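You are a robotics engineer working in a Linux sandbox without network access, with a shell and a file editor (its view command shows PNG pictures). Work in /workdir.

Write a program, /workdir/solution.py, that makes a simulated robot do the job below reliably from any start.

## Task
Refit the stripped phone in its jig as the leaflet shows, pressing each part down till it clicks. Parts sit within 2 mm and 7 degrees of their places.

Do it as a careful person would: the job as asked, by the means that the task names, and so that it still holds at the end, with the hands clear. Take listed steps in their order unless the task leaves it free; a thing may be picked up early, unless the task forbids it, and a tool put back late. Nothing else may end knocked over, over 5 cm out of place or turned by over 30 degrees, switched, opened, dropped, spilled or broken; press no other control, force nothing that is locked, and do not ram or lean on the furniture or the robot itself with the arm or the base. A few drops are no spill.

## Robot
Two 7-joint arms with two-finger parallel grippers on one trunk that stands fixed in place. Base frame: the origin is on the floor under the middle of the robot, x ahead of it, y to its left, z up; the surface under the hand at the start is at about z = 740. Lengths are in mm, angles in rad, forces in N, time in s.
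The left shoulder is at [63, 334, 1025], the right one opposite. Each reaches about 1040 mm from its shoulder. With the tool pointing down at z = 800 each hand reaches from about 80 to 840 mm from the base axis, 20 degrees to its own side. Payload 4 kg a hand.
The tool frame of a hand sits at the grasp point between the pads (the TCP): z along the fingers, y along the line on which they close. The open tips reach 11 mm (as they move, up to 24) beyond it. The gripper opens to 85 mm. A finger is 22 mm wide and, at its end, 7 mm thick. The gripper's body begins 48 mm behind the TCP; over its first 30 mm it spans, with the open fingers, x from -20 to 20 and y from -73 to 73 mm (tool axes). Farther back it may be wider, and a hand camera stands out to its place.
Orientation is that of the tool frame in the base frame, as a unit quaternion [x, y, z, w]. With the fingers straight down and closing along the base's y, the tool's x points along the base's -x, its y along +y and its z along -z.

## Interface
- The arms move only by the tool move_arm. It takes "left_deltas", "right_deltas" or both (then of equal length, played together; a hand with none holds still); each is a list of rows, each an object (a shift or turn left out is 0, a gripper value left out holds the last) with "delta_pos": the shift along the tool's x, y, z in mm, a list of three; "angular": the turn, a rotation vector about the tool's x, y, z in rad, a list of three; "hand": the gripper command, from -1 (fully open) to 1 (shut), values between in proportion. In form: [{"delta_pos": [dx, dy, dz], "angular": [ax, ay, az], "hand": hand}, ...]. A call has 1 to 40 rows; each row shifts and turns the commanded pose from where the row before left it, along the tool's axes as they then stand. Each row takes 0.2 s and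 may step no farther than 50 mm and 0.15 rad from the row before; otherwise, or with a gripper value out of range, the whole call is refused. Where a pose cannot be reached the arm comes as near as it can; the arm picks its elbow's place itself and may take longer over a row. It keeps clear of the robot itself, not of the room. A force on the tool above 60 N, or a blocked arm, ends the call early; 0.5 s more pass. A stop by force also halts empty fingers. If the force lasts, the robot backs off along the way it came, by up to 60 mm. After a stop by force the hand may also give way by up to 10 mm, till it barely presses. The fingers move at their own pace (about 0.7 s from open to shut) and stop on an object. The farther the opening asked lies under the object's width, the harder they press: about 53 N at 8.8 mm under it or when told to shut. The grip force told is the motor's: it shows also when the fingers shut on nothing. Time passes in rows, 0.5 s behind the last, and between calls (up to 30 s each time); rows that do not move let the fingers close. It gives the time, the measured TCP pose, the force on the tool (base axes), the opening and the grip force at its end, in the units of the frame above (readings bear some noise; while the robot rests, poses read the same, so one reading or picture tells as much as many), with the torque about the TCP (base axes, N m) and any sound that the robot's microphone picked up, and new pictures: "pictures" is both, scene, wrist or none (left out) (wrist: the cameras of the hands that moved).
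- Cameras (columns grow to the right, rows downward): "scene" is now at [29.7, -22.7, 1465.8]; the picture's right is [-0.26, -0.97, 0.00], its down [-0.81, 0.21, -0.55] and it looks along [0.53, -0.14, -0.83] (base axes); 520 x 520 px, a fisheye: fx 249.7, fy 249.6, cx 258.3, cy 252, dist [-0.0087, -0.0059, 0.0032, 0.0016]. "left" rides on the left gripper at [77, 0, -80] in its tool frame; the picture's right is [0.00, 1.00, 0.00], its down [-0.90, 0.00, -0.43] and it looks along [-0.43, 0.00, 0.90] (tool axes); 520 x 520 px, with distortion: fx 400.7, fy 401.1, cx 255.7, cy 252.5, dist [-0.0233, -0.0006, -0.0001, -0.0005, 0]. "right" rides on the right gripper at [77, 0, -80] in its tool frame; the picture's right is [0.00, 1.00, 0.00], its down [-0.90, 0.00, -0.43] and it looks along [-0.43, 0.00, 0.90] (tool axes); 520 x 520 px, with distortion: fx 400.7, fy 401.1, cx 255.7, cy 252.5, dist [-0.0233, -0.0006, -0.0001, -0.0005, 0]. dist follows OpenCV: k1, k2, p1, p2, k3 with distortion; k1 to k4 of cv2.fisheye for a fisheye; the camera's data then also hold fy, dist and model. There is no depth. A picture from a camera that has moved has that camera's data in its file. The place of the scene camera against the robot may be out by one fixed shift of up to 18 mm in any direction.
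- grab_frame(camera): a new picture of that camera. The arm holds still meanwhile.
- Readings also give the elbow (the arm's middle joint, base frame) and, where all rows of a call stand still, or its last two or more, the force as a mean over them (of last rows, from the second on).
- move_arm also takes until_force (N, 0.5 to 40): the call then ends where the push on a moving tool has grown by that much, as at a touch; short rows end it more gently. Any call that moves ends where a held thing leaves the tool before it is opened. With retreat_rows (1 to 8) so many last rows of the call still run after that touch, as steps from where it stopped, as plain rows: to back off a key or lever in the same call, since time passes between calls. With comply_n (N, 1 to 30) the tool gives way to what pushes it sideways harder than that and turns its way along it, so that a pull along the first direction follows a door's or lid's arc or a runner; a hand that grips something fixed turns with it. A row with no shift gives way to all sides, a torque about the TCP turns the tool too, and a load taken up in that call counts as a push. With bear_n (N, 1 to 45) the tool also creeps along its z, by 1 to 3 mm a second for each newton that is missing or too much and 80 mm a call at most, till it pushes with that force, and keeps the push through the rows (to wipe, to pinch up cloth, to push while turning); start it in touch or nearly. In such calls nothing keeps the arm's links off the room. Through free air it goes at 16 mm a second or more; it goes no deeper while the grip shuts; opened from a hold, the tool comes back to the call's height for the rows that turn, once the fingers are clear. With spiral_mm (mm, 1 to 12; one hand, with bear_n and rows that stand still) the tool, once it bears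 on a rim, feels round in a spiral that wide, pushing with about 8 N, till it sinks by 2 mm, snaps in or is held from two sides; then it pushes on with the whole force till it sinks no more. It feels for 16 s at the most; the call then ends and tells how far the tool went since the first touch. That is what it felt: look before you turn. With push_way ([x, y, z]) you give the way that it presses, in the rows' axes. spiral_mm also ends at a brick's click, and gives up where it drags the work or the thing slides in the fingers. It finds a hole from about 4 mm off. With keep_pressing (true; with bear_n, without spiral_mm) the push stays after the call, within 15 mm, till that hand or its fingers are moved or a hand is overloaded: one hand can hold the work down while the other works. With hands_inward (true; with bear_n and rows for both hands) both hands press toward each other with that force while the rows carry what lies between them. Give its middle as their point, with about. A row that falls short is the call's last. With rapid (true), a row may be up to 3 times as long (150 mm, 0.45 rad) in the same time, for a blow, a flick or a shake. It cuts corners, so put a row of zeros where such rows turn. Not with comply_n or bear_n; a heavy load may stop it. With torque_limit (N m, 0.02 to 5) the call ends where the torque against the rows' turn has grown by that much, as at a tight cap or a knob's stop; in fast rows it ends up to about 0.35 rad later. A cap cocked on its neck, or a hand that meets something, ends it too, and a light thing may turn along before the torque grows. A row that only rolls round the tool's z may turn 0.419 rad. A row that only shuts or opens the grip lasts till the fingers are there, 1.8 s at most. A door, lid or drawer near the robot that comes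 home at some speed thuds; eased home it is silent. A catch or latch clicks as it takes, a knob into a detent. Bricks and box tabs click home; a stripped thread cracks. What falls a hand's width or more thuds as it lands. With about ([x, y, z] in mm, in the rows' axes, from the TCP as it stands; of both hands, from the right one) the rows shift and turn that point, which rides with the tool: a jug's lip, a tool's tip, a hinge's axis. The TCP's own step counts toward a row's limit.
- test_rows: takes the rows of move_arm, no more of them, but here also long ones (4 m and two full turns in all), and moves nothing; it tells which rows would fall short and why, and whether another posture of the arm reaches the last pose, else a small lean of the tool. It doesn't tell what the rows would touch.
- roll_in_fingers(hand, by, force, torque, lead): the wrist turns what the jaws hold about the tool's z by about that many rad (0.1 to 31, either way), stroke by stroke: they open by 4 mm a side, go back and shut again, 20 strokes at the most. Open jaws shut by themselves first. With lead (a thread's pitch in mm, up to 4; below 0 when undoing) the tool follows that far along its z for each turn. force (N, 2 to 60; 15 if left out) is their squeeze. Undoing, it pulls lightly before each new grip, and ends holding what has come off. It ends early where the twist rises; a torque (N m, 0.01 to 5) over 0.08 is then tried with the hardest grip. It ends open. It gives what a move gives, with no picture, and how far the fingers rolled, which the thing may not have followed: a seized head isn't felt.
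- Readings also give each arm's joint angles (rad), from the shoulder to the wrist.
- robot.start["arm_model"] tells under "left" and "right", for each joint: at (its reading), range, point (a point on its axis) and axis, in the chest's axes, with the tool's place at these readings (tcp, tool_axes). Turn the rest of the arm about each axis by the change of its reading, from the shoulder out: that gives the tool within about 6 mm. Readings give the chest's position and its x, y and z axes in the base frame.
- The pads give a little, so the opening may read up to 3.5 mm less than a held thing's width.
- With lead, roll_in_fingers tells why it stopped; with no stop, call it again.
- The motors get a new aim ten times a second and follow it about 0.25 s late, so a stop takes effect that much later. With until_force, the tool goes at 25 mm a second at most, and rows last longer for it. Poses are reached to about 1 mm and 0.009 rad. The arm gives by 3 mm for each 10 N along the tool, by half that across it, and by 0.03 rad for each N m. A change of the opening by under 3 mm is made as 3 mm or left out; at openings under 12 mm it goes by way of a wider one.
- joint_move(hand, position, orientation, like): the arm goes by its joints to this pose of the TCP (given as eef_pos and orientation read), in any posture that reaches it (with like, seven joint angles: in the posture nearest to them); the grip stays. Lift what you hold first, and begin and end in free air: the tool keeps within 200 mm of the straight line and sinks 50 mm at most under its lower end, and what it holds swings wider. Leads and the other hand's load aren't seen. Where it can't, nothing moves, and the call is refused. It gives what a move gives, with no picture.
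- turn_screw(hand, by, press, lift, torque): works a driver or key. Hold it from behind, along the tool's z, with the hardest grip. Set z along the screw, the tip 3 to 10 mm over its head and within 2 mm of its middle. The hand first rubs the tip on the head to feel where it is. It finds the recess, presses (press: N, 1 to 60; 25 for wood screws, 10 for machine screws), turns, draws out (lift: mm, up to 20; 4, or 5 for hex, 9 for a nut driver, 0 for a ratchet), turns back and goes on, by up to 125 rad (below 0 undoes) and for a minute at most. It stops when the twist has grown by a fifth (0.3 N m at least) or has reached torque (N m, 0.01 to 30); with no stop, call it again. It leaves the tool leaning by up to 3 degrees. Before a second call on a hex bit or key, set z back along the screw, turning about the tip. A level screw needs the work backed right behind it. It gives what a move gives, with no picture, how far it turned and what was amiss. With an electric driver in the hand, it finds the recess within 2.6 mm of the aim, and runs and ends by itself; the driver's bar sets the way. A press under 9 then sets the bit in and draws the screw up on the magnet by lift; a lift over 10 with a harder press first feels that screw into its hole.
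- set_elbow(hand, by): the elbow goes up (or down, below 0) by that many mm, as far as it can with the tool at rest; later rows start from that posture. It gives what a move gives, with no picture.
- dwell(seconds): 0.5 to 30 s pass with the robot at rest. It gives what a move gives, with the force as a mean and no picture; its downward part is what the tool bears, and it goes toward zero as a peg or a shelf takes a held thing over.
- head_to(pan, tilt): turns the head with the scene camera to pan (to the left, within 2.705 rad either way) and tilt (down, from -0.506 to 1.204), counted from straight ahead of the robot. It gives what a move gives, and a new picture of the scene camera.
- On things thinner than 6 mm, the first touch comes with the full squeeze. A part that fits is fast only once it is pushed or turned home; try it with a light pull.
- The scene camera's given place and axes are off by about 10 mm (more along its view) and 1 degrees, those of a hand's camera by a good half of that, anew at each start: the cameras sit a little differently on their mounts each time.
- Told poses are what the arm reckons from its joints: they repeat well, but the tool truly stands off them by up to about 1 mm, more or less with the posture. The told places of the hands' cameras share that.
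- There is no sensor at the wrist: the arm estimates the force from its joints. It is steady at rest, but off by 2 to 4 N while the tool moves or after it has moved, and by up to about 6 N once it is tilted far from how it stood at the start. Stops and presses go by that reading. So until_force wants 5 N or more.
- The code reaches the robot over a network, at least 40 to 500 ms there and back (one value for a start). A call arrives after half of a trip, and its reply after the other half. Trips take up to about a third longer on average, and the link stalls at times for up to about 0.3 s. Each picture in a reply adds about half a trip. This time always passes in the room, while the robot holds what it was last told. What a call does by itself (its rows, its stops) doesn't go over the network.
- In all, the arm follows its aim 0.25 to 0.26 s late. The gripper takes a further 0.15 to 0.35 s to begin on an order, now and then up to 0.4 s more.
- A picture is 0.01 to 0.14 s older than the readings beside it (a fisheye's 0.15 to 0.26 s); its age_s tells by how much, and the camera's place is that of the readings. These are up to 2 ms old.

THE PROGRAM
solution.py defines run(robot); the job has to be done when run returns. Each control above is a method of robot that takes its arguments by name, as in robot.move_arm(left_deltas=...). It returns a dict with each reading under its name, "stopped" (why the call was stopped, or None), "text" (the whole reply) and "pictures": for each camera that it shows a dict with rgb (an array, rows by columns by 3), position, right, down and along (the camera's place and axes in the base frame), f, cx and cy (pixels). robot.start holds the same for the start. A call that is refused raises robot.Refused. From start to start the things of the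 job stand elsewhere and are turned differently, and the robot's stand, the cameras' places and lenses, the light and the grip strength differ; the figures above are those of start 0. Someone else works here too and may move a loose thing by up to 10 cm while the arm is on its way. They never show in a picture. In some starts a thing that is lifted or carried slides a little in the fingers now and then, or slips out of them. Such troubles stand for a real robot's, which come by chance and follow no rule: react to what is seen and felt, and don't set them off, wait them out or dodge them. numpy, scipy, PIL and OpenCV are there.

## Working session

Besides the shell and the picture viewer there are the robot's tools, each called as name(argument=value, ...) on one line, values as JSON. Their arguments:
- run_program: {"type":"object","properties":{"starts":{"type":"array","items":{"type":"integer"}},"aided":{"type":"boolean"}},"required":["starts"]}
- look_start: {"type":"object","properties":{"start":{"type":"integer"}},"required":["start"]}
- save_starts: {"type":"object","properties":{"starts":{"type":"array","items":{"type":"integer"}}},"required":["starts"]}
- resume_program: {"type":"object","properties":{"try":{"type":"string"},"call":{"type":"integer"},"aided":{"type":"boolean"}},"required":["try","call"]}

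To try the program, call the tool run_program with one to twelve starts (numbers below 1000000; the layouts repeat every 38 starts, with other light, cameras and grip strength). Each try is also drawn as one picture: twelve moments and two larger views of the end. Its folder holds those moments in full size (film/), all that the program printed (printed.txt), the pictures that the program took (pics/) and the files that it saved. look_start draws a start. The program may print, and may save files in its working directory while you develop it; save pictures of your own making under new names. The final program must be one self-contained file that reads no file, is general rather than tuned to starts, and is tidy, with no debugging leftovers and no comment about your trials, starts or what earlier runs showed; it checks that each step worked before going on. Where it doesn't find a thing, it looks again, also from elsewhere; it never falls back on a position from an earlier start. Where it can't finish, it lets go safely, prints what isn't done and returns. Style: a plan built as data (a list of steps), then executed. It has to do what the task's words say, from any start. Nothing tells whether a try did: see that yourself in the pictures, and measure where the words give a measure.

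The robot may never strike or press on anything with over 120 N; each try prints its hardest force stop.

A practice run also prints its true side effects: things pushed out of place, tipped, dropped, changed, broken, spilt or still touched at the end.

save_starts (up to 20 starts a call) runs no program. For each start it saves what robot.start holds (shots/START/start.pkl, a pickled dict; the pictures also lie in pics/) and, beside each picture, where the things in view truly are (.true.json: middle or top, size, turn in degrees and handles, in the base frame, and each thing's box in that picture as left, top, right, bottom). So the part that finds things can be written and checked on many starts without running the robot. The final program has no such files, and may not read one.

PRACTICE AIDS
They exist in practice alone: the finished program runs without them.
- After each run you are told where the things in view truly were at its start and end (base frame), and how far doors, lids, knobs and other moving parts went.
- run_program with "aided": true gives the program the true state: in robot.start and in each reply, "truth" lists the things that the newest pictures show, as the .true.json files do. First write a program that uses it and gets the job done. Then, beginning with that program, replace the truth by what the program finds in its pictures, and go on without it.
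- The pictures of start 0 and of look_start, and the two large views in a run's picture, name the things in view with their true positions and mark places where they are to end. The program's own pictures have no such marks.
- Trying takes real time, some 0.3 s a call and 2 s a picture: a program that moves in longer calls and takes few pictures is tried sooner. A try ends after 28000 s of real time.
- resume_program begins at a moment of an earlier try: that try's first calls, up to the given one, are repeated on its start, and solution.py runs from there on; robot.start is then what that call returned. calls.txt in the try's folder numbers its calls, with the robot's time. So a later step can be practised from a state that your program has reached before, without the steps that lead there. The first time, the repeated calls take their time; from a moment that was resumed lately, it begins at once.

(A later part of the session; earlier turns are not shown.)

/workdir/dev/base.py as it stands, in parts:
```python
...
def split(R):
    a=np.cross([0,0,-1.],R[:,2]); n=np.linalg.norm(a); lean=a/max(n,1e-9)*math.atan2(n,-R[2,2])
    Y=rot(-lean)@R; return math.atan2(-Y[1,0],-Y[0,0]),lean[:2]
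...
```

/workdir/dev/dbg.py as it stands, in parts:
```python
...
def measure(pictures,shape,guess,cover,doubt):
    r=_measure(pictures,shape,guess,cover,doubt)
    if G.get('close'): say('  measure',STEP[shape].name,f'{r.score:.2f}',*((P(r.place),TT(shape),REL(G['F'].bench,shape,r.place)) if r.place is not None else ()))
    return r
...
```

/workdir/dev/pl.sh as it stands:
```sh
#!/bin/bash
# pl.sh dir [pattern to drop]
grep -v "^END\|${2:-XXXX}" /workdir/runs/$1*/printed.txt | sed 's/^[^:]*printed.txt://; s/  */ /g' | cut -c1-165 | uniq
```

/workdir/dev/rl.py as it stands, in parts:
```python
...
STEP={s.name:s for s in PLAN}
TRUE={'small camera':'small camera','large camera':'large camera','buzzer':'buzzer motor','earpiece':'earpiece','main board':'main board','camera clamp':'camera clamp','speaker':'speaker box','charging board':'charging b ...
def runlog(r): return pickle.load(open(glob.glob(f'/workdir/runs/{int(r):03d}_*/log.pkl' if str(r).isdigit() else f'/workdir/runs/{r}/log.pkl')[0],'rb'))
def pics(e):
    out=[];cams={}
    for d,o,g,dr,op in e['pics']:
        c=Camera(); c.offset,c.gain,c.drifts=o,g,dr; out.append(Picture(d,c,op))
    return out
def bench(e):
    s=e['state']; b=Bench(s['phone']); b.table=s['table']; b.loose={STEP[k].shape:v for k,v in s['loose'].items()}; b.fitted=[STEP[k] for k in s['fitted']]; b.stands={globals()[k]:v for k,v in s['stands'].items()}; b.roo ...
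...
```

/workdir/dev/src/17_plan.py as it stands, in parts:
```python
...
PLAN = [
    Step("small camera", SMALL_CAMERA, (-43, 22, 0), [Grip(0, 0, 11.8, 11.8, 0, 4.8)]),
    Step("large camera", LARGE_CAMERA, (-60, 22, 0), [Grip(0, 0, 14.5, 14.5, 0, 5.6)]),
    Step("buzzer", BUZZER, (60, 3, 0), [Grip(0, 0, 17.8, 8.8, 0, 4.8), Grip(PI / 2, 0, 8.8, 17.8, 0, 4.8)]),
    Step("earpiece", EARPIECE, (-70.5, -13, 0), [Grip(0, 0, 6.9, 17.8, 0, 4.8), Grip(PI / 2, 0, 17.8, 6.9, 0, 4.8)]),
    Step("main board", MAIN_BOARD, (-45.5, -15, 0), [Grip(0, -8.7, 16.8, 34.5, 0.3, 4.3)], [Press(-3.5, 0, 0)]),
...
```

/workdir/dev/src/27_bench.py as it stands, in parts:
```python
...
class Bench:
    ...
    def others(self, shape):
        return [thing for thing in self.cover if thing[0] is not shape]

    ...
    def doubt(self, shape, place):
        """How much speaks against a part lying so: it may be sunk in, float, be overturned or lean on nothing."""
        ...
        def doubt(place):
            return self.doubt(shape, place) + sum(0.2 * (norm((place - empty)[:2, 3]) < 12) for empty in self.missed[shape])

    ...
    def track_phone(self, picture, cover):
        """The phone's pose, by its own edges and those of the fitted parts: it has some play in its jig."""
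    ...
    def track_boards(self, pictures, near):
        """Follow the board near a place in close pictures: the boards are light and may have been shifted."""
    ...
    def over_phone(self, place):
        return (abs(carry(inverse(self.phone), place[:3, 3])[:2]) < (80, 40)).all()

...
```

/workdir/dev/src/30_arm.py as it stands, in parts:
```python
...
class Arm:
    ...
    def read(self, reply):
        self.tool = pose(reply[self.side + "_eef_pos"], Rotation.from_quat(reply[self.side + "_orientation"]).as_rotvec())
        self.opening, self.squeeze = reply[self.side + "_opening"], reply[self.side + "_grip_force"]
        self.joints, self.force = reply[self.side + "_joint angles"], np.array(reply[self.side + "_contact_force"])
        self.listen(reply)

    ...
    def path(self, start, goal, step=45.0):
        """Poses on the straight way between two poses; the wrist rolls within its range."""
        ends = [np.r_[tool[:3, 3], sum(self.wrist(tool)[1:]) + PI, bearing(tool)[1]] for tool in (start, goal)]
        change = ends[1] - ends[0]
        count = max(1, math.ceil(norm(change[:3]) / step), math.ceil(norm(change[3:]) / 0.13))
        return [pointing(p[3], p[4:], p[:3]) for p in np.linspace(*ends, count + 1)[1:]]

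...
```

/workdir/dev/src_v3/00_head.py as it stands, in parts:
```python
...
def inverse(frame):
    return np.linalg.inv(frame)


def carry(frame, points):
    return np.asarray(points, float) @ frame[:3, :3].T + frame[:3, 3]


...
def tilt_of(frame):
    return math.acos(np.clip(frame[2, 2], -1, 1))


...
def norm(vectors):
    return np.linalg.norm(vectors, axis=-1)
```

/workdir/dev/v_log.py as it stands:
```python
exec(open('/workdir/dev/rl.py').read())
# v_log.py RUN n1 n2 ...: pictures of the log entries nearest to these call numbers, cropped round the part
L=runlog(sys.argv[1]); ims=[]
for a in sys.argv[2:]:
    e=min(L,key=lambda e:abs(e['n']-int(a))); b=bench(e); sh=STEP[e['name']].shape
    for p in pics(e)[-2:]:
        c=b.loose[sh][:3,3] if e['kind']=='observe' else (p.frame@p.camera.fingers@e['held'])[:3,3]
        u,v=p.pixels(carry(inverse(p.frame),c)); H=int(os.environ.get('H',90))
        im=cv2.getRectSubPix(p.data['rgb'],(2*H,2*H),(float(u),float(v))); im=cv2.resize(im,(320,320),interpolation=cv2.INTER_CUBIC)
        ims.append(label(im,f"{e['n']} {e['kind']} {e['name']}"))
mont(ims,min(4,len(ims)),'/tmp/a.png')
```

View /tmp/a.png

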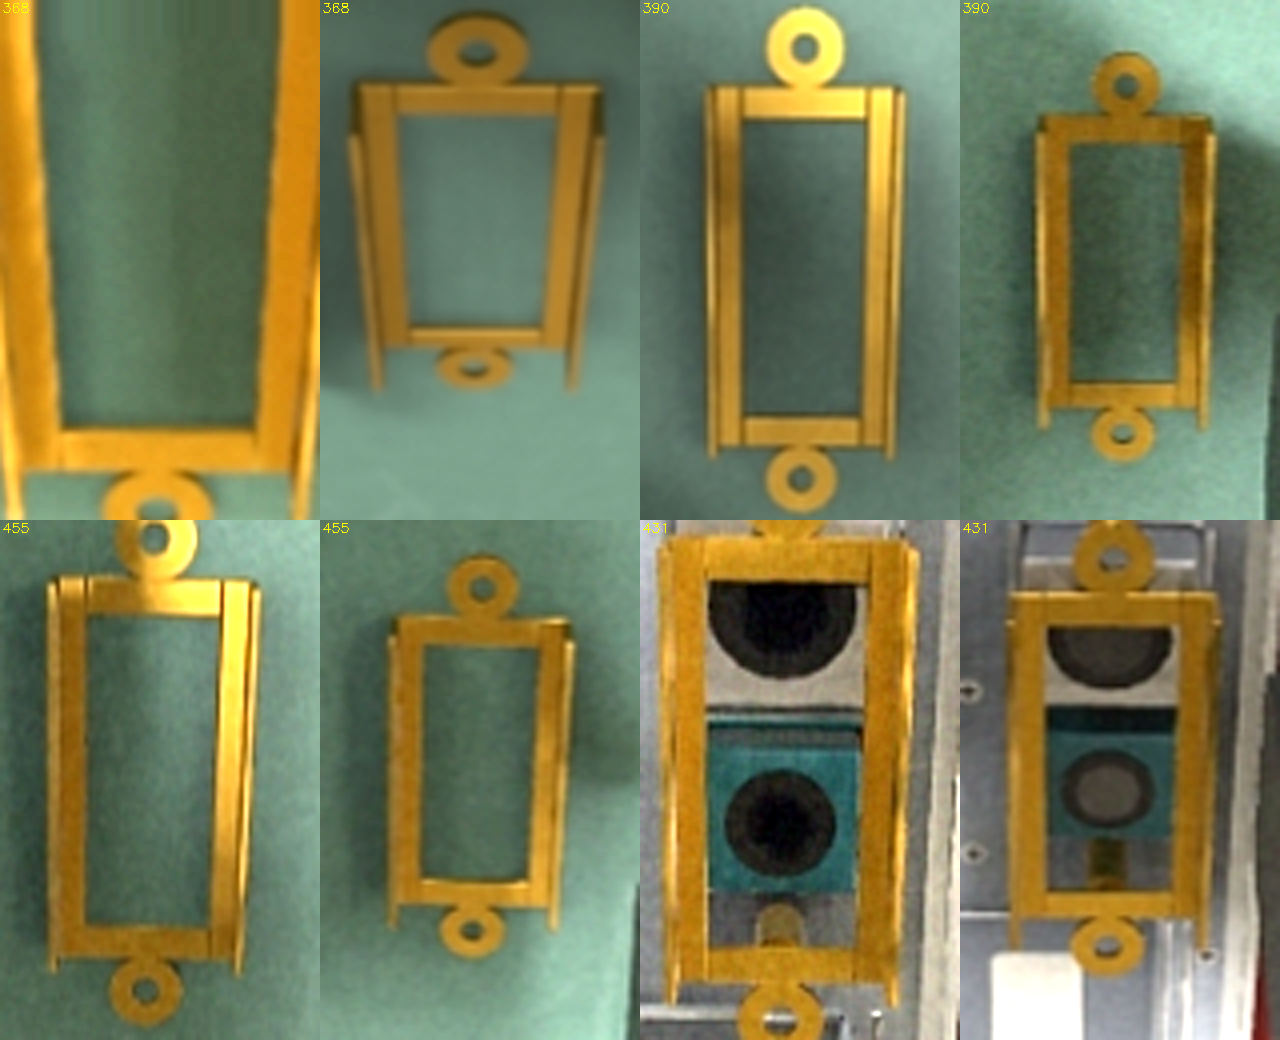

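```bash
cd /workdir; f(){ echo "== $1"; dev/pl.sh 035_start$1 "bear F" | sed 's/phone (.*t0) true/true/; s/turn \[[^]]*\]//' | grep -B$3 -A$4 -m1 "$2"; }; f 194 "earpiece: the part is not" 6 8; f 197 "guard: the part is not" 6 8; f 204 "buzzer: the part is not" 6 8; f 207 "ribbon: the part is not" 8 8;  f 216 "camera: the part is not" 6 8; f 190 "clamp: the part is not" 8 8
```

```text
== 194
[252] choose earpiece aside left cost 10.71 open 16 w 6.9 put 1.0 lean 0.32 at [641.7 92.9 791.3] yaw 3.09
[260] measure earpiece 0.44 (640.5,111.4,769.8 y-79.9 t77) true(578,96,740 y176 t90) rel(4.34,-22.85,9.20 y10.0 t76.8)
[260] choose earpiece aside right cost 9.80 open 16 w 6.9 put -0.8 lean 0.54 at [622. 113.2 788.6] yaw -2.91
[260] MAKE earpiece aside
[264] grip 15.9 -> 16.0 0.1N z 969.7
[273] grip 2.9 -> 1.9 0.1N z 788.6
earpiece: the part is not in the fingers
[276] after true(578,96,740 y176 t90) (640.5,111.4,769.8 y-79.9 t77)
[276] choose earpiece aside right cost 11.40 open 16 w 6.9 put 0.8 lean 0.54 at [622. 113.2 788.6] yaw 0.23
[284] measure earpiece 0.41 (654.9,126.1,769.4 y-0.2 t78) true(578,96,740 y176 t90) rel(-10.54,-6.48,8.75 y89.5 t77.7)
[284] choose earpiece aside right cost 10.66 open 12 w 6.9 put 0.8 lean 0.51 at [651.6 108.1 789.1] yaw 1.59
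[295] measure earpiece 0.34 (660.9,120.4,766.7 y-174.1 t94) true(578,96,740 y176 t90) rel(-4.75,-0.44,6.05 y-84.4 t93.8)
[295] lead earpiece None true(578,96,740 y176 t90)
[308] survey 4 pictures
[308] lead earpiece (581.5,92.0,742.8 y-77.8 t90) true(578,96,740 y176 t90) 0.44 0.34
== 197
[595] choose plug guard seat left cost 0.59 open 28 w 18.5 put 0.1 lean 0.10 at [616.8 28.4 794.2] yaw 1.57
[603] measure plug guard 0.48 (615.4,31.7,765.6 y-87.8 t11) true(615,31,761 y95 t15) rel(-2.66,8.34,2.84 y2.0 t11.5)
[603] choose plug guard aside left cost 6.50 open 28 w 18.5 put 0.1 lean 0.07 at [617.4 31.4 791.3] yaw 1.63
[603] MAKE plug guard aside
[609] feel F6 True miss [ 0.3 -0.19 7.04] z 788.3
[613] grip 14.5 -> 14.8 0.1N z 791.4
plug guard: the part is not in the fingers
[616] after true(618,31,761 y92 t15) (615.4,31.7,765.6 y-87.8 t11)
[616] choose plug guard aside left cost 8.23 open 28 w 18.5 put -0.1 lean 0.07 at [617.4 31.4 791.3] yaw -1.51
[624] measure plug guard 0.77 (616.4,30.9,764.2 y-87.3 t16) true(618,31,761 y92 t15) rel(-1.37,9.98,2.39 y2.3 t16.5)
[624] choose plug guard aside left cost 7.23 open 20 w 11 put 0.2 lean 0.08 at [617. 33. 790.6] yaw -3.09
[632] measure plug guard 0.72 (616.3,30.8,763.8 y-87.3 t16) true(618,31,761 y92 t15) rel(-1.55,9.89,1.85 y2.3 t16.3)
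[632] choose plug guard aside left cost 7.93 open 20 w 11 put 0.2 lean 0.10 at [616. 30.9 791.2] yaw -3.09
[632] MAKE plug guard aside
[638] feel F6 True miss [ 0.34 -0.49 8.65] z 789.8
== 204
[207] choose buzzer seat right cost 0.00 open 18 w 8.8 put 0 lean 0.00 at [631.2 -62.2 787.1] yaw 1.57
[215] measure buzzer 0.70 (631.5,-63.5,762.4 y-91.5 t0) true(631,-61,762 y-90 t0) rel(-0.33,1.79,1.95 y-1.5 t0.0)
[215] choose buzzer seat right cost 0.04 open 18 w 8.8 put 0 lean 0.00 at [631.5 -63.5 787.6] yaw 1.55
[215] MAKE buzzer seat
[220] feel F6 True miss [0.59 0.5 8.06] z 785.7
[223] grip 4.8 -> 0.0 33.4N z 790.4
buzzer: the part is not in the fingers
[224] feel F6 True miss [-0.55 0.3 61.52] z 790.3
[227] after true(633,-62,762 y-92 t0) (631.5,-63.5,762.4 y-91.5 t0)
[227] choose buzzer seat right cost 1.91 open 18 w 8.8 put 0 lean 0.00 at [631.5 -63.5 787.6] yaw -1.60
[235] measure buzzer 0.74 (633.7,-62.3,761.6 y88.0 t0) true(633,-62,762 y-92 t0) rel(-3.30,4.10,1.36 y-2.0 t0.0)
[235] choose buzzer seat right cost 1.52 open 18 w 8.8 put 0 lean 0.00 at [633.7 -62.3 786.9] yaw -1.61
[235] MAKE buzzer seat
[238] feel F6 True miss [-0.49 -0.24 8.64] z 785.5
[242] grip 4.8 -> 8.9 31.6N z 787.8
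== 207
[744] move_arm ['heard: snap'] None
[746] after true(676,-64,760 y-90 t0) 
battery: clicked home
[746] choose ribbon seat right cost 2.74 open 21 w 11.8 put 0 lean 0.00 at [ 742.9 -254.3 777.7] yaw -1.47
[752] measure ribbon 0.69 (747.2,-301.3,751.4 y95.5 t0) true(747,-301,752 y-84 t0) 
[752] choose ribbon seat right cost 1.53 open 21 w 11.8 put 0 lean 0.00 at [ 742.6 -253.7 777.7] yaw -1.47
[752] MAKE ribbon seat
[759] grip 7.8 -> 8.1 0.2N z 780.4
ribbon: the part is not in the fingers
[762] after true(748,-301,752 y-86 t0) (747.1,-300.6,752.3 y95.5 t0)
[762] choose ribbon seat right cost 2.47 open 21 w 11.8 put 0 lean 0.00 at [ 751.7 -347.5 777.7] yaw -1.47
[768] measure ribbon 0.75 (748.4,-300.9,750.2 y94.4 t0) true(748,-301,752 y-86 t0) 
[768] choose ribbon seat right cost 2.68 open 21 w 11.8 put 0 lean 0.00 at [ 752. -347.8 777.7] yaw -1.49
[768] MAKE ribbon seat
[773] grip 7.8 -> 12.1 24.3N z 777.7
[776] held 0.71 shift [ 0.61 -0.2 0. ]  true(657,-64,774 y90 t0) misfit 0.49
[780] feel F6 True miss [0.34 0.35 8.78] z 788.8
== 216
[77] choose small camera seat left cost 0.37 open 21 w 11.8 put 0 lean 0.00 at [630.4 142.9 787.9] yaw 1.56
[85] measure small camera 0.58 (625.2,140.6,761.9 y10.4 t0) true(626,142,760 y-170 t8) rel(-3.51,-22.27,1.48 y10.7 t0.0)
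[85] choose small camera seat left cost 0.62 open 21 w 11.8 put 0 lean 0.00 at [625.2 140.6 787.1] yaw 1.75
[85] MAKE small camera seat
[88] feel F6 True miss [ 0.52 -0.23 8.6 ] z 785.7
[92] grip 7.8 -> 7.9 0.0N z 790.2
small camera: the part is not in the fingers
[95] after true(623,142,760 y-170 t7) (625.2,140.6,761.9 y10.4 t0)
[95] choose small camera seat left cost 2.30 open 21 w 11.8 put 0 lean 0.00 at [625.2 140.6 787.1] yaw -1.39
[101] measure small camera 0.54 (622.8,141.6,761.6 y10.1 t0) true(623,142,760 y-170 t7) 
[101] choose small camera seat left cost 1.90 open 21 w 11.8 put 0 lean 0.00 at [622.8 141.6 786.8] yaw -1.39
[101] MAKE small camera seat
[104] feel F6 True miss [0.49 0.12 8.53] z 785.3
[108] grip 7.8 -> 12.0 33.2N z 787.7
[111] held 0.34 shift [ 0.45 -0.13 0. ]  true(648,138,772 y179 t7) misfit 0.93
== 190
[290] feel F6 True miss [0.72 0.24 8.5 ] z 793.5
[293] after true(651,100,760 y-90 t23) (650.8,99.4,767.3 y-90.0 t0)
[293] choose camera clamp seat left cost 0.74 open 26 w 17.4 put -0.1 lean 0.10 at [650.8 100.4 793.3] yaw 1.57
[299] measure camera clamp 0.67 (650.1,99.8,763.6 y89.8 t23) true(651,100,760 y-90 t23) rel(-2.74,1.53,0.99 y-0.2 t22.8)
[299] choose camera clamp aside left cost 13.58 open 23 w 17.4 put 0 lean 0.20 at [655.9 99.8 789.1] yaw 1.57
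[299] MAKE camera clamp aside
[304] feel F6 True miss [ 0.7 -0.12 7.05] z 786.2
[308] grip 13.4 -> 14.8 1.4N z 788.8
camera clamp: the part is not in the fingers
[311] after true(659,99,761 y-90 t95) (650.1,99.8,763.6 y89.8 t23)
[311] choose camera clamp aside left cost 15.21 open 23 w 17.4 put 0 lean 0.20 at [655.9 99.8 789.1] yaw -1.58
[317] measure camera clamp 0.80 (648.3,99.0,763.9 y89.9 t0) true(648,98,764 y-90 t0) rel(-0.37,-0.17,0.78 y-0.0 t0.0)
[317] choose camera clamp press left cost 0.24 open 26 lean 0.00 at [648.4 98.6 793.9] yaw -1.57
[317] MAKE camera clamp press
[325] feel F8 True miss [ 0.57 -0.61 8.97] z 792.9
[326] move_arm ['heard: snap'] None
[328] after true(648,98,762 y-90 t0) 
```

```bash
cd /workdir; dev/pl.sh 035_start210 "bear F" | sed 's/phone (.*t0) true/true/; s/turn \[[^]]*\]//' | awk '/main board: clicked/{f=1} /clamp: clicked/{f=0} f' | grep -v "feel F15 False" | awk '/choose/{c=$0;next} /MAKE/{print c;next} {print}' | cut -c1-140 | head -90
```

```text
main board: clicked home
[453] measure camera clamp 0.41 (618.9,312.6,750.9 y94.5 t0) true(619,313,752 y-86 t0) 
[459] measure camera clamp 0.43 (618.7,313.5,751.3 y94.3 t14) true(619,313,752 y-86 t0) 
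[459] choose camera clamp push left cost 3.18 open 35 by [-19. 0.] lean 0.00 at [644.9 311.8 778. ] yaw -1.57
[464] feel F6 True miss [0.28 0.21 4.95] z 768.9
[467] after true(604,312,745 y-77 t25) (603.9,312.8,750.3 y94.3 t14)
[473] measure camera clamp 0.58 (605.1,312.4,747.8 y102.7 t24) true(604,312,745 y-77 t25) 
[473] board moved [-8.5 -0. ]
[477] measure camera clamp 0.53 (605.2,312.5,748.0 y102.3 t24) true(604,312,745 y-77 t25) 
[477] choose camera clamp push left cost 3.84 open 35 by [-16. 9.] lean 0.10 at [630.6 286. 771.9] yaw 1.05
[484] feel F6 True miss [ 0.37 -0.01 11.47] z 769.4
[487] after true(596,317,745 y-68 t25) (593.3,319.0,749.1 y102.3 t24)
[493] measure camera clamp 0.66 (596.9,317.6,749.0 y111.6 t23) true(596,317,745 y-68 t25) 
[493] board moved [-6.4 4.3]
[493] choose camera clamp push left cost 3.66 open 35 by [-10. -16.] lean 0.00 at [607.5 346.6 773.9] yaw 1.05
[498] feel F6 True miss [ 1.59 -0.27 8.55] z 768.5
[501] after true(592,301,745 y-64 t25) (588.1,306.1,749.1 y111.6 t23)
[507] measure camera clamp 0.58 (593.7,301.7,747.5 y116.7 t23) true(592,301,745 y-64 t25) 
[507] board moved [ -1. -10.5]
[507] choose camera clamp push left cost 3.75 open 35 by [ 17. -29.] lean 0.00 at [571.8 335.2 770.9] yaw 2.09
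[512] feel F6 True miss [ 3.76 0.16 11.75] z 768.7
[513] feel F15 True miss [-2.04 3.11 0.9 ] z 769.6
[515] after true(604,274,745 y-86 t25) (606.6,278.7,749.1 y116.7 t23)
[521] measure camera clamp 0.59 (605.4,274.4,747.7 y94.1 t22) true(604,274,745 y-86 t25) 
[521] board moved [ 8. -9.6]
[525] measure camera clamp 0.51 (605.7,274.4,748.6 y93.7 t25) true(604,274,745 y-86 t25) 
[525] choose camera clamp push left cost 3.28 open 35 by [-13. 13.] lean 0.00 at [627.9 249.7 770.9] yaw 2.36
[530] feel F6 True miss [ 0.21 -0.52 11.55] z 768.5
[533] after true(598,286,745 y-100 t24) (595.3,284.4,749.4 y93.7 t25)
[539] measure camera clamp 0.71 (599.0,286.3,747.7 y80.0 t23) true(598,286,745 y-100 t24) 
[543] measure camera clamp 0.52 (599.0,287.0,749.3 y80.0 t24) true(598,286,745 y-100 t24) 
[543] choose camera clamp push left cost 4.13 open 35 by [-10. -16.] lean 0.35 at [613.9 316.8 778.6] yaw -2.09
[548] feel F6 True miss [0.61 0.09 6.62] z 771.2
[549] feel F15 True miss [ 4.21 11.34 0.5 ] z 771.7
[551] after true(591,288,745 y-89 t24) (596.6,284.7,749.4 y80.0 t24)
[557] measure camera clamp 0.63 (592.4,287.8,748.6 y90.7 t24) true(591,288,745 y-89 t24) 
[557] board moved [-7.6 -0.9]
[563] measure camera clamp 0.62 (592.4,288.0,748.4 y90.6 t22) true(591,288,745 y-89 t24) 
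[563] choose camera clamp push left cost 5.20 open 35 by [ 5. -18.] lean 0.00 at [580.6 324.6 770.9] yaw -1.31
[570] feel F6 True miss [ 1.01 0.2 11.55] z 768.5
[571] feel F15 True miss [-3.21 9.35 0.3 ] z 768.8
[573] after true(594,283,745 y-92 t23) (593.4,282.9,749.0 y90.6 t22)
[579] measure camera clamp 0.54 (595.2,283.9,748.7 y88.4 t24) true(594,283,745 y-92 t23) 
[579] board moved [ 3.6 -0.6]
[579] choose camera clamp push left cost 4.98 open 35 by [-13. 13.] lean 0.00 at [616. 255.7 770.9] yaw -2.36
[584] feel F6 True miss [-0.08 -0.11 11.55] z 768.5
[587] after true(582,291,745 y-83 t0) (584.9,294.6,749.2 y88.4 t24)
[593] measure camera clamp 0.84 (582.6,291.4,744.7 y97.4 t0) true(582,291,745 y-83 t0) 
[601] measure camera clamp 0.84 (582.7,291.3,744.9 y97.4 t0) true(582,291,745 y-83 t0) 
[601] choose camera clamp seat left cost 0.04 open 26 w 17.4 put 0 lean 0.00 at [582.7 291.1 770.7] yaw 1.70
[601] TRICK off camera clamp
[604] feel F6 True miss [ 1.5 -0.27 13.68] z 774.4
camera clamp: something is in the way of the fingers
[605] after true(583,291,745 y-83 t0) (582.7,291.1,745.6 y97.4 t0)
[609] measure camera clamp 0.71 (582.8,291.8,744.9 y97.2 t0) true(583,291,745 y-83 t0) 
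[609] choose camera clamp seat left cost 1.54 open 26 w 17.4 put 0 lean 0.00 at [582.7 292.1 770.7] yaw -1.44
[612] feel F6 True miss [ 0.37 -0.29 14.88] z 775.6
camera clamp: something is in the way of the fingers
[613] after true(583,291,745 y-83 t0) (582.7,292.1,745.5 y97.2 t0)
[619] measure camera clamp 0.77 (582.8,291.8,745.0 y97.6 t0) true(583,291,745 y-83 t0) 
[619] choose camera clamp push left cost 3.19 open 35 by [ 0. 14.] lean 0.00 at [582.8 251.8 770.9] yaw -1.57
[624] feel F6 True miss [ 0.69 -0.44 11.85] z 768.8
[627] after true(581,300,745 y-80 t0) (582.5,302.1,745.6 y97.6 t0)
[633] measure camera clamp 0.88 (581.8,300.3,744.6 y99.9 t0) true(581,300,745 y-80 t0) 
[633] choose camera clamp push left cost 3.76 open 35 by [10. 10.] lean 0.00 at [557.9 275.9 770.9] yaw 2.36
[638] feel F6 True miss [ 1.51 -0.78 11.75] z 768.7
[641] after true(585,307,745 y-81 t0) (588.1,307.8,745.5 y99.9 t0)
[647] measure camera clamp 0.76 (584.7,307.3,745.0 y98.5 t0) true(585,307,745 y-81 t0) 
[647] board moved [2.2 7.7]
[653] measure camera clamp 0.82 (585.1,307.0,743.6 y98.6 t0) true(585,307,745 y-81 t0) 
[653] choose camera clamp seat left cost 4.32 open 22 w 17.4 put 0.2 lean 0.20 at [583. 322.3 772.4] yaw -1.42
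[657] grip 22.4 -> 22.7 0.1N z 969.7
[662] feel F6 True miss [0.44 0.28 9.08] z 771.5
[666] grip 13.4 -> 17.6 17.2N z 772.6
[669] held 0.70 shift [-0.21 -0.29 -0.04]  true(647,96,773 y-92 t0) misfit 1.73
[673] feel F6 True miss [ 0.14 -0.14 8.03] z 791.1
[674] held 0.73 shift [-0.05 0.06 -0.01]  true(648,97,764 y-90 t0) misfit 0.41
[677] after true(648,97,764 y-90 t0) (648.6,97.7,764.1 y-90.0 t0)
[683] measure camera clamp 0.74 (648.7,97.6,764.2 y89.8 t0) true(648,97,764 y-90 t0) rel(0.11,0.17,1.09 y0.0 t0.0)
[683] choose camera clamp press left cost 0.01 open 26 lean 0.00 at [648.6 97.7 793.9] yaw -1.57
[689] feel F8 True miss [ 0.54 -0.01 9.27] z 793.2
[690] move_arm ['heard: snap'] None
[692] after true(648,97,762 y-90 t0) 
```

```bash
cd /workdir; H=110 python3 dev/v_log.py 035_start210 453 459 473 593; dev/pl.sh 035_start190 "bear F" | sed 's/phone (.*t0) true/true/; s/turn \[[^]]*\]//' | awk '/charging board: clicked/{f=1} /battery: clicked/{f=0} f' | awk '/choose/{c=$0;next} /MAKE/{print c;next} {print}' | cut -c1-140 | head -70
```

```text
charging board: clicked home
[543] measure battery 0.81 (497.2,-150.5,750.8 y-77.9 t0) true(497,-151,752 y-78 t0) 
[543] choose battery seat left cost 0.55 open 72 w 63.3 put -0.1 lean 0.10 at [ 496.4 -150.7 772.2] yaw -2.93
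[545] TRICK drop battery
[550] grip 59.3 -> 64.0 28.0N z 772.9
[554] after true(558,-43,740 y-97 t21) (577.1,-34.5,766.5 y-90.1 t0)
[562] measure battery 0.30 (558.9,-42.3,748.1 y-97.5 t42) true(558,-43,740 y-97 t21) 
[562] lead battery None true(558,-43,740 y-97 t21)
[588] survey 9 pictures
[588] lead battery (559.4,-42.4,750.6 y-97.5 t21) true(558,-43,740 y-97 t21) 0.78
[594] measure battery 0.70 (559.2,-42.6,750.2 y-97.4 t21) true(558,-43,740 y-97 t21) 
[594] choose battery aside right cost 6.59 open 72 w 63.3 put 0 lean 0.35 at [552.8 -41.9 767.1] yaw 3.01
[599] grip 59.3 -> 64.4 27.4N z 767.3
[600] move_arm [] stopped in row 5 (right hand): the held thing left the tool; the commanded pose is now the measured one
battery: the right arm: stopped in row 5 (right hand): the held thing left the tool; the commanded pose is now the measured one
[602] after true(555,-42,740 y-93 t22) (560.5,-42.5,764.4 y-97.6 t0)
[610] measure battery 0.25 (562.0,-43.5,761.4 y-93.6 t19) true(555,-42,740 y-93 t22) 
[610] lead battery None true(555,-42,740 y-93 t22)
[636] survey 9 pictures
[636] lead battery (556.3,-41.4,747.9 y-93.4 t19) true(555,-42,740 y-93 t22) 0.56
[642] measure battery 0.75 (555.5,-41.6,749.1 y-93.3 t23) true(555,-42,740 y-93 t22) 
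[650] measure battery 0.76 (555.9,-41.4,749.6 y-93.4 t22) true(555,-42,740 y-93 t22) 
[650] choose battery push right cost 8.90 open 35 by [ 0. 14.] lean 0.00 at [554.4 -91.7 770.9] yaw -3.14
[657] feel F6 True miss [-0.14 0.23 12.24] z 769.1
[658] feel F15 False miss [-0.44 -0.07 -0.1 ] z 769.0
[660] after true(550,-34,740 y-89 t18) (556.0,-31.9,750.7 y-93.4 t22)
[668] measure battery 0.72 (551.3,-34.0,746.9 y-89.2 t17) true(550,-34,740 y-89 t18) 
[668] choose battery push right cost 9.10 open 35 by [ -0. -14.] lean 0.00 at [550.5 16.6 765.9] yaw -3.14
[675] feel F6 True miss [ 0.89 -0.27 12.13] z 764.0
[676] feel F15 False miss [-0.41 0.43 0.1 ] z 764.1
[678] after true(548,-39,740 y-89 t0) (551.7,-43.0,748.4 y-89.2 t17)
[686] measure battery 0.63 (548.9,-39.0,739.5 y-89.3 t0) true(548,-39,740 y-89 t0) 
[692] measure battery 0.67 (548.9,-39.1,739.9 y-89.0 t0) true(548,-39,740 y-89 t0) 
[692] choose battery drag right cost 25.17 open 35 by [-7. 7.] lean 0.00 at [549.1 -39.3 769.7] yaw 2.36
[699] feel F6 True miss [ 0.03 0.02 12.89] z 768.6
[700] feel F25 False miss [1.2 0.05 3. ] z 768.6
[701] after true(541,-32,740 y-89 t0) (543.2,-32.2,740.5 y-89.0 t0)
[709] measure battery 0.77 (541.9,-31.7,739.0 y-89.0 t0) true(541,-32,740 y-89 t0) 
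[709] choose battery seat left cost 3.35 open 68 w 63.3 put 0 lean 0.00 at [528.5 -31.9 760.4] yaw -3.12
[714] feel F6 True miss [ 0.34 -0.18 6.06] z 756.5
[718] grip 59.3 -> 64.0 27.2N z 759.0
[721] held 0.82 shift [-1.2 0.09 -0. ]  true(626,37,775 y-90 t0) misfit 1.38
[723] feel F6 True miss [-0.17 -0.13 7.46] z 780.6
[724] held 0.83 shift [-0. 0.01 -0. ]  true(627,36,761 y-90 t0) misfit 0.41
[727] after true(627,36,761 y-90 t0) (626.5,36.6,760.8 y-90.1 t0)
[735] measure battery 0.80 (626.8,36.4,761.1 y-90.2 t0) true(627,36,761 y-90 t0) rel(0.51,0.30,0.83 y-0.2 t0.0)
[735] choose battery press left cost 0.00 open 63 lean 0.00 at [626.5 36.9 790.6] yaw -1.57
[743] feel F8 True miss [0.76 0.1 9.57] z 790.2
[748] move_arm ['heard: snap'] None
[750] after true(626,36,760 y-90 t0) 
```

View /tmp/a.png

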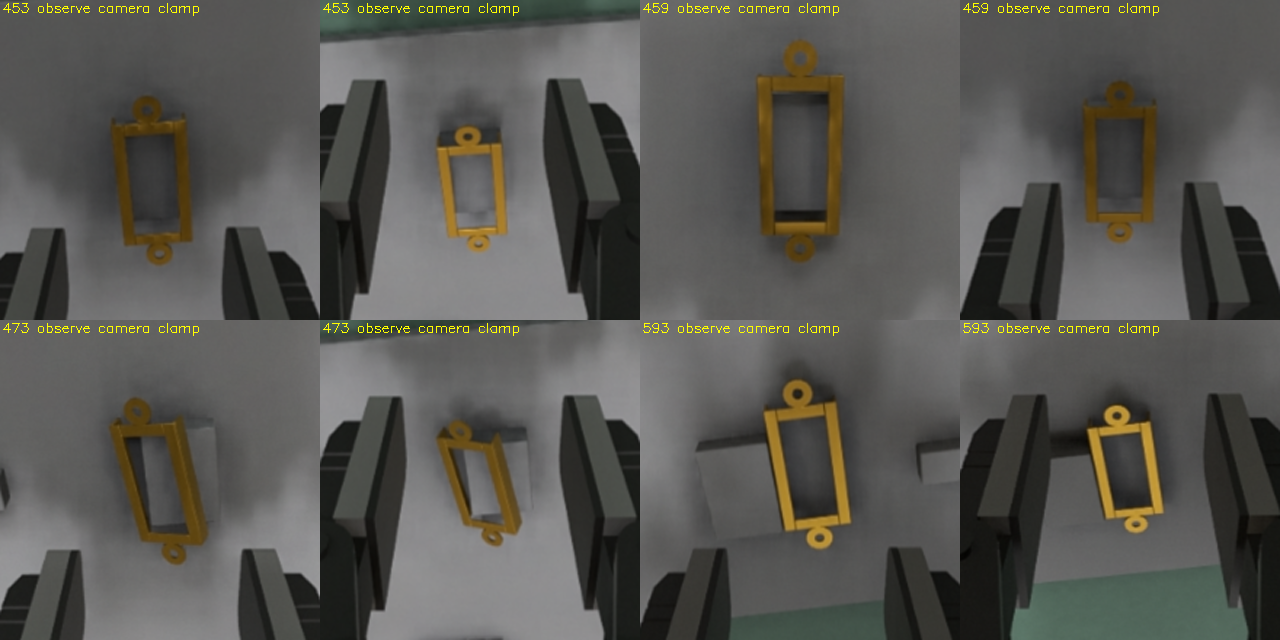

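```bash
cd /workdir; cp -r dev/src dev/src_v4; cat dev/t_close.py; sed -n 94,105p dev/src/15_models.py; sed -n 48,72p dev/src/15_models.py; du -sh runs/034* runs/035* | awk '{s+=$1} END {print s}'; df -h /workdir | tail -1
```

```text
exec(open('/workdir/dev/rl.py').read())
from multiprocessing import Pool
D=pickle.load(open('/workdir/dev/trues.pkl','rb'))
def work(r):
    L=runlog(r); out=[]
    for i,p in D[r].items():
        e=L[i]; P_=pics(e); b=bench(e); sh=STEP[e['name']].shape; g=b.loose[sh]; t0=time.time()
        f=measure(P_,sh,g,[t for t in b.cover if t[0] is not sh],lambda q:b.doubt(sh,q)); dt=time.time()-t0
        if f.place is None: out.append((r,i,e['name'],0,99,99,0,dt,0)); continue
        o=inverse(p)@f.place; err=norm(carry(o,(0,0,sh.height/2))-(0,0,sh.height/2)); ang=min(norm(turn_of(o@flat(0,0,0,k*2*PI/sh.symmetry))) for k in range(sh.symmetry))
        out.append((r,i,e['name'],f.score,err,math.degrees(ang),max(likeness(q,sh,f.place,b.cover)[0] for q in P_),dt,math.degrees(tilt_of(p))))
    return out
if __name__=='__main__':
    cv2.setNumThreads(1); R=sum(Pool(2).map(work,[r for r in D if len(sys.argv)<2 or any(a in r for a in sys.argv[1:])],1),[])
    for st in PLAN:
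        A=np.array([x[3:] for x in R if x[2]==st.name]); print(f'{st.name:15s}',len(A),'score',np.percentile(A[:,0],[0,10,50,100]),'colour',np.percentile(A[:,3],[0,10,50]),'err',np.percentile(A[:,1],[50,100]),'t',A[:,4].mean().round(1))
    for x in R:
        if x[3]<0.55 or x[4]>2 or x[5]>3: print(*x[:3],np.array(x[3:]))
    return [block(colour, span(x, length), span(y, width), (5, 12)) for x, y, length, width in spots]


GREY_BOARD = Shape(
    slab("grey", 180, 170, (0, 5)),
    *pedestals("grey", (-60.3, 55, 7, 15), (0, 55, 10, 10), (60, 55, 12, 12), (-45, -5, 26, 14), (50, -25, 30, 30), (-45, -60, 9, 19)),
    rounding=10, grounds=("mat",))
BEIGE_BOARD = Shape(
    slab("beige", 190, 210, (0, 5)),
    *pedestals("beige", (-70, -60, 15, 8), (-5, -55, 22, 22), (65, -55, 20, 16), (-30, 18, 56, 46), (-44, 85, 7, 10), (44, 85, 7, 10)),
    rounding=10, grounds=("mat",))


# Each colour as it looks in full light, with the ranges of its brightness and of its saturation.
COLOURS = {
    "mat": ((100, 135, 115), (85, 145), (0.16, 0.23)), "grey": ((150, 150, 153), (105, 170), (0, 0.02)),
    "beige": ((186, 173, 130), (110, 190), (0.17, 0.28)), "paper": ((195, 198, 178), (150, 225), (0.05, 0.1)),
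    "floor": ((115, 115, 118), (90, 170), (0, 0.02)), "tape": ((182, 182, 166), (150, 240), (0.04, 0.1)),
    "copper": ((175, 110, 65), (80, 170), (0.3, 0.6)), "pink": ((195, 140, 150), (120, 200), (0.15, 0.27)),
    "gold": ((200, 182, 105), (100, 230), (0.18, 0.6)), "red": ((165, 76, 68), (60, 150), (0.3, 1.0)),
    "black": ((56, 57, 59), (15, 85), (0, 0.05)), "silver": ((195, 195, 194), (115, 300), (0, 0.03)),
    "teal": ((55, 127, 127), (70, 170), (0.25, 0.6)), "purple": ((118, 85, 166), (85, 170), (0.22, 0.45)),
    "green": ((48, 103, 62), (45, 160), (0.3, 0.7)), "blue": ((58, 85, 135), (55, 210), (0.25, 0.8)),
    "yellow": ((200, 162, 58), (85, 235), (0.45, 1.05)), "orange": ((215, 122, 52), (90, 190), (0.42, 1.05)),
}


def contacts(x, y):
    return [block("gold", span(x + side * 1.38, 1.85), span(y, 3.2), 0) for side in (-1, 1)]


def border(colour, x, y, width, z):
    """Four marks that run round a rectangle's middle, x and y from it, and leave out its corners."""
    return ([block(colour, (-71, 71), span(side * (y + width / 2), width), z) for side in (-1, 1)]
            + [block(colour, span(side * (x + width / 2), width), (-30, 30), z) for side in (-1, 1)])


3401
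/dev/vda        252G  8.1G   74G  10% /
```

```bash
cd /workdir; cat > dev/t_obs.py <<'E'
exec(open('/workdir/dev/rl.py').read())
# t_obs.py 'run glob' name...: measure all logged close looks of these parts again; compare with the logged truth
from multiprocessing import Pool
names=sys.argv[2:]
def work(d):
    r=os.path.basename(d); out=[]
    for e in runlog(r):
        if e['kind']!='observe' or (names and not any(e['name'].startswith(n) for n in names)): continue
        b=bench(e); sh=STEP[e['name']].shape; t=e['truth'].get(TRUE[e['name']]); P_=pics(e); g=b.loose[sh]; t0=time.time()
        if b.over_phone(g):
            b.phone=b.track_phone(P_[-1],b.cover)
            for p in P_[:-1]: p.told=b.phone@inverse(b.track_phone(p,b.cover))@p.told
        else: b.track_boards(P_,g)
        f=measure(P_,sh,g,b.others(sh),lambda q:b.doubt(sh,q))
        if f.place is None or t is None: continue
        c=carry(f.place,(0,0,sh.height/2)); out.append((r,e['n'],e['name'],f.score,norm((c-t['centre'])[:2]),c[2]-t['centre'][2],math.degrees(tilt_of(f.place)),t['tilt'],norm((g[:3,3]-t['centre'])[:2]),time.time()-t0))
    return out
if __name__=='__main__':
    cv2.setNumThreads(1); R=sum(Pool(2).map(work,sorted(sum([glob.glob('/workdir/runs/'+g) for g in sys.argv[1].split(',')],[])),1),[]); pickle.dump(R,open('/tmp/obs.pkl','wb'))
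    for st in PLAN:
        A=np.array([x[3:] for x in R if x[2]==st.name and x[7]<2 and x[8]<20])
        if len(A): print(f'{st.name:15s}',len(A),'flat: score',np.percentile(A[:,0],[0,10,50]).round(2),'z',np.percentile(A[:,2],[0,50,100]).round(1),'t',A[:,-1].mean().round(1))
    for x in R:
        if x[8]<30 and (x[3]<0.45 or x[4]>2.5 or abs(x[6]-x[7])>5 or x[7]>100): print(x[0][1:3],x[0][9:],x[1],x[2],'score %.2f xy %.1f z %.1f tilt %.0f true %.0f'%x[3:8])
E
time python3 dev/t_obs.py '034*,035*' camera\ clamp ribbon
```

```text
camera clamp    55 flat: score [0.41 0.72 0.8 ] z [-2.8 -0.4  0.9] t 1.9
ribbon          49 flat: score [0.51 0.67 0.75] z [-1.5 -0.1  0.9] t 2.2
35 190 785 ribbon score 0.05 xy 66.9 z -39.1 tilt 43 true 109
35 190 833 ribbon score 0.46 xy 0.2 z -0.8 tilt 0 true 180
35 190 856 ribbon score 0.28 xy 0.9 z -0.4 tilt 14 true 180
35 196 368 camera clamp score 0.09 xy 46.4 z -18.7 tilt 14 true 109
35 196 390 camera clamp score 0.61 xy 23.1 z -25.0 tilt 0 true 109
35 196 431 camera clamp score 0.63 xy 1.2 z -4.7 tilt 5 true 177
35 196 455 camera clamp score 0.48 xy 3.0 z -0.6 tilt 0 true 180
35 196 497 camera clamp score 0.62 xy 0.8 z -5.2 tilt 4 true 177
35 196 503 camera clamp score 0.67 xy 1.5 z -5.1 tilt 6 true 177
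35 196 533 camera clamp score 0.55 xy 1.5 z -7.2 tilt 0 true 175
35 196 573 camera clamp score 0.67 xy 0.5 z -5.4 tilt 4 true 177
35 196 581 camera clamp score 0.64 xy 0.4 z -4.3 tilt 0 true 177
35 196 608 camera clamp score 0.60 xy 0.1 z -4.1 tilt 0 true 180
35 196 631 camera clamp score 0.16 xy 2.3 z -8.4 tilt 0 true 180
35 205 727 ribbon score 0.59 xy 1.0 z -0.4 tilt 0 true 180
35 205 762 ribbon score 0.45 xy 0.8 z -2.6 tilt 0 true 180
35 205 783 ribbon score 0.35 xy 2.1 z -3.6 tilt 0 true 180
35 210 453 camera clamp score 0.41 xy 0.5 z -1.5 tilt 0 true 0
35 210 459 camera clamp score 0.43 xy 0.3 z -1.2 tilt 14 true 0
real	4m20.271s
user	7m58.772s
sys	0m1.691s
```

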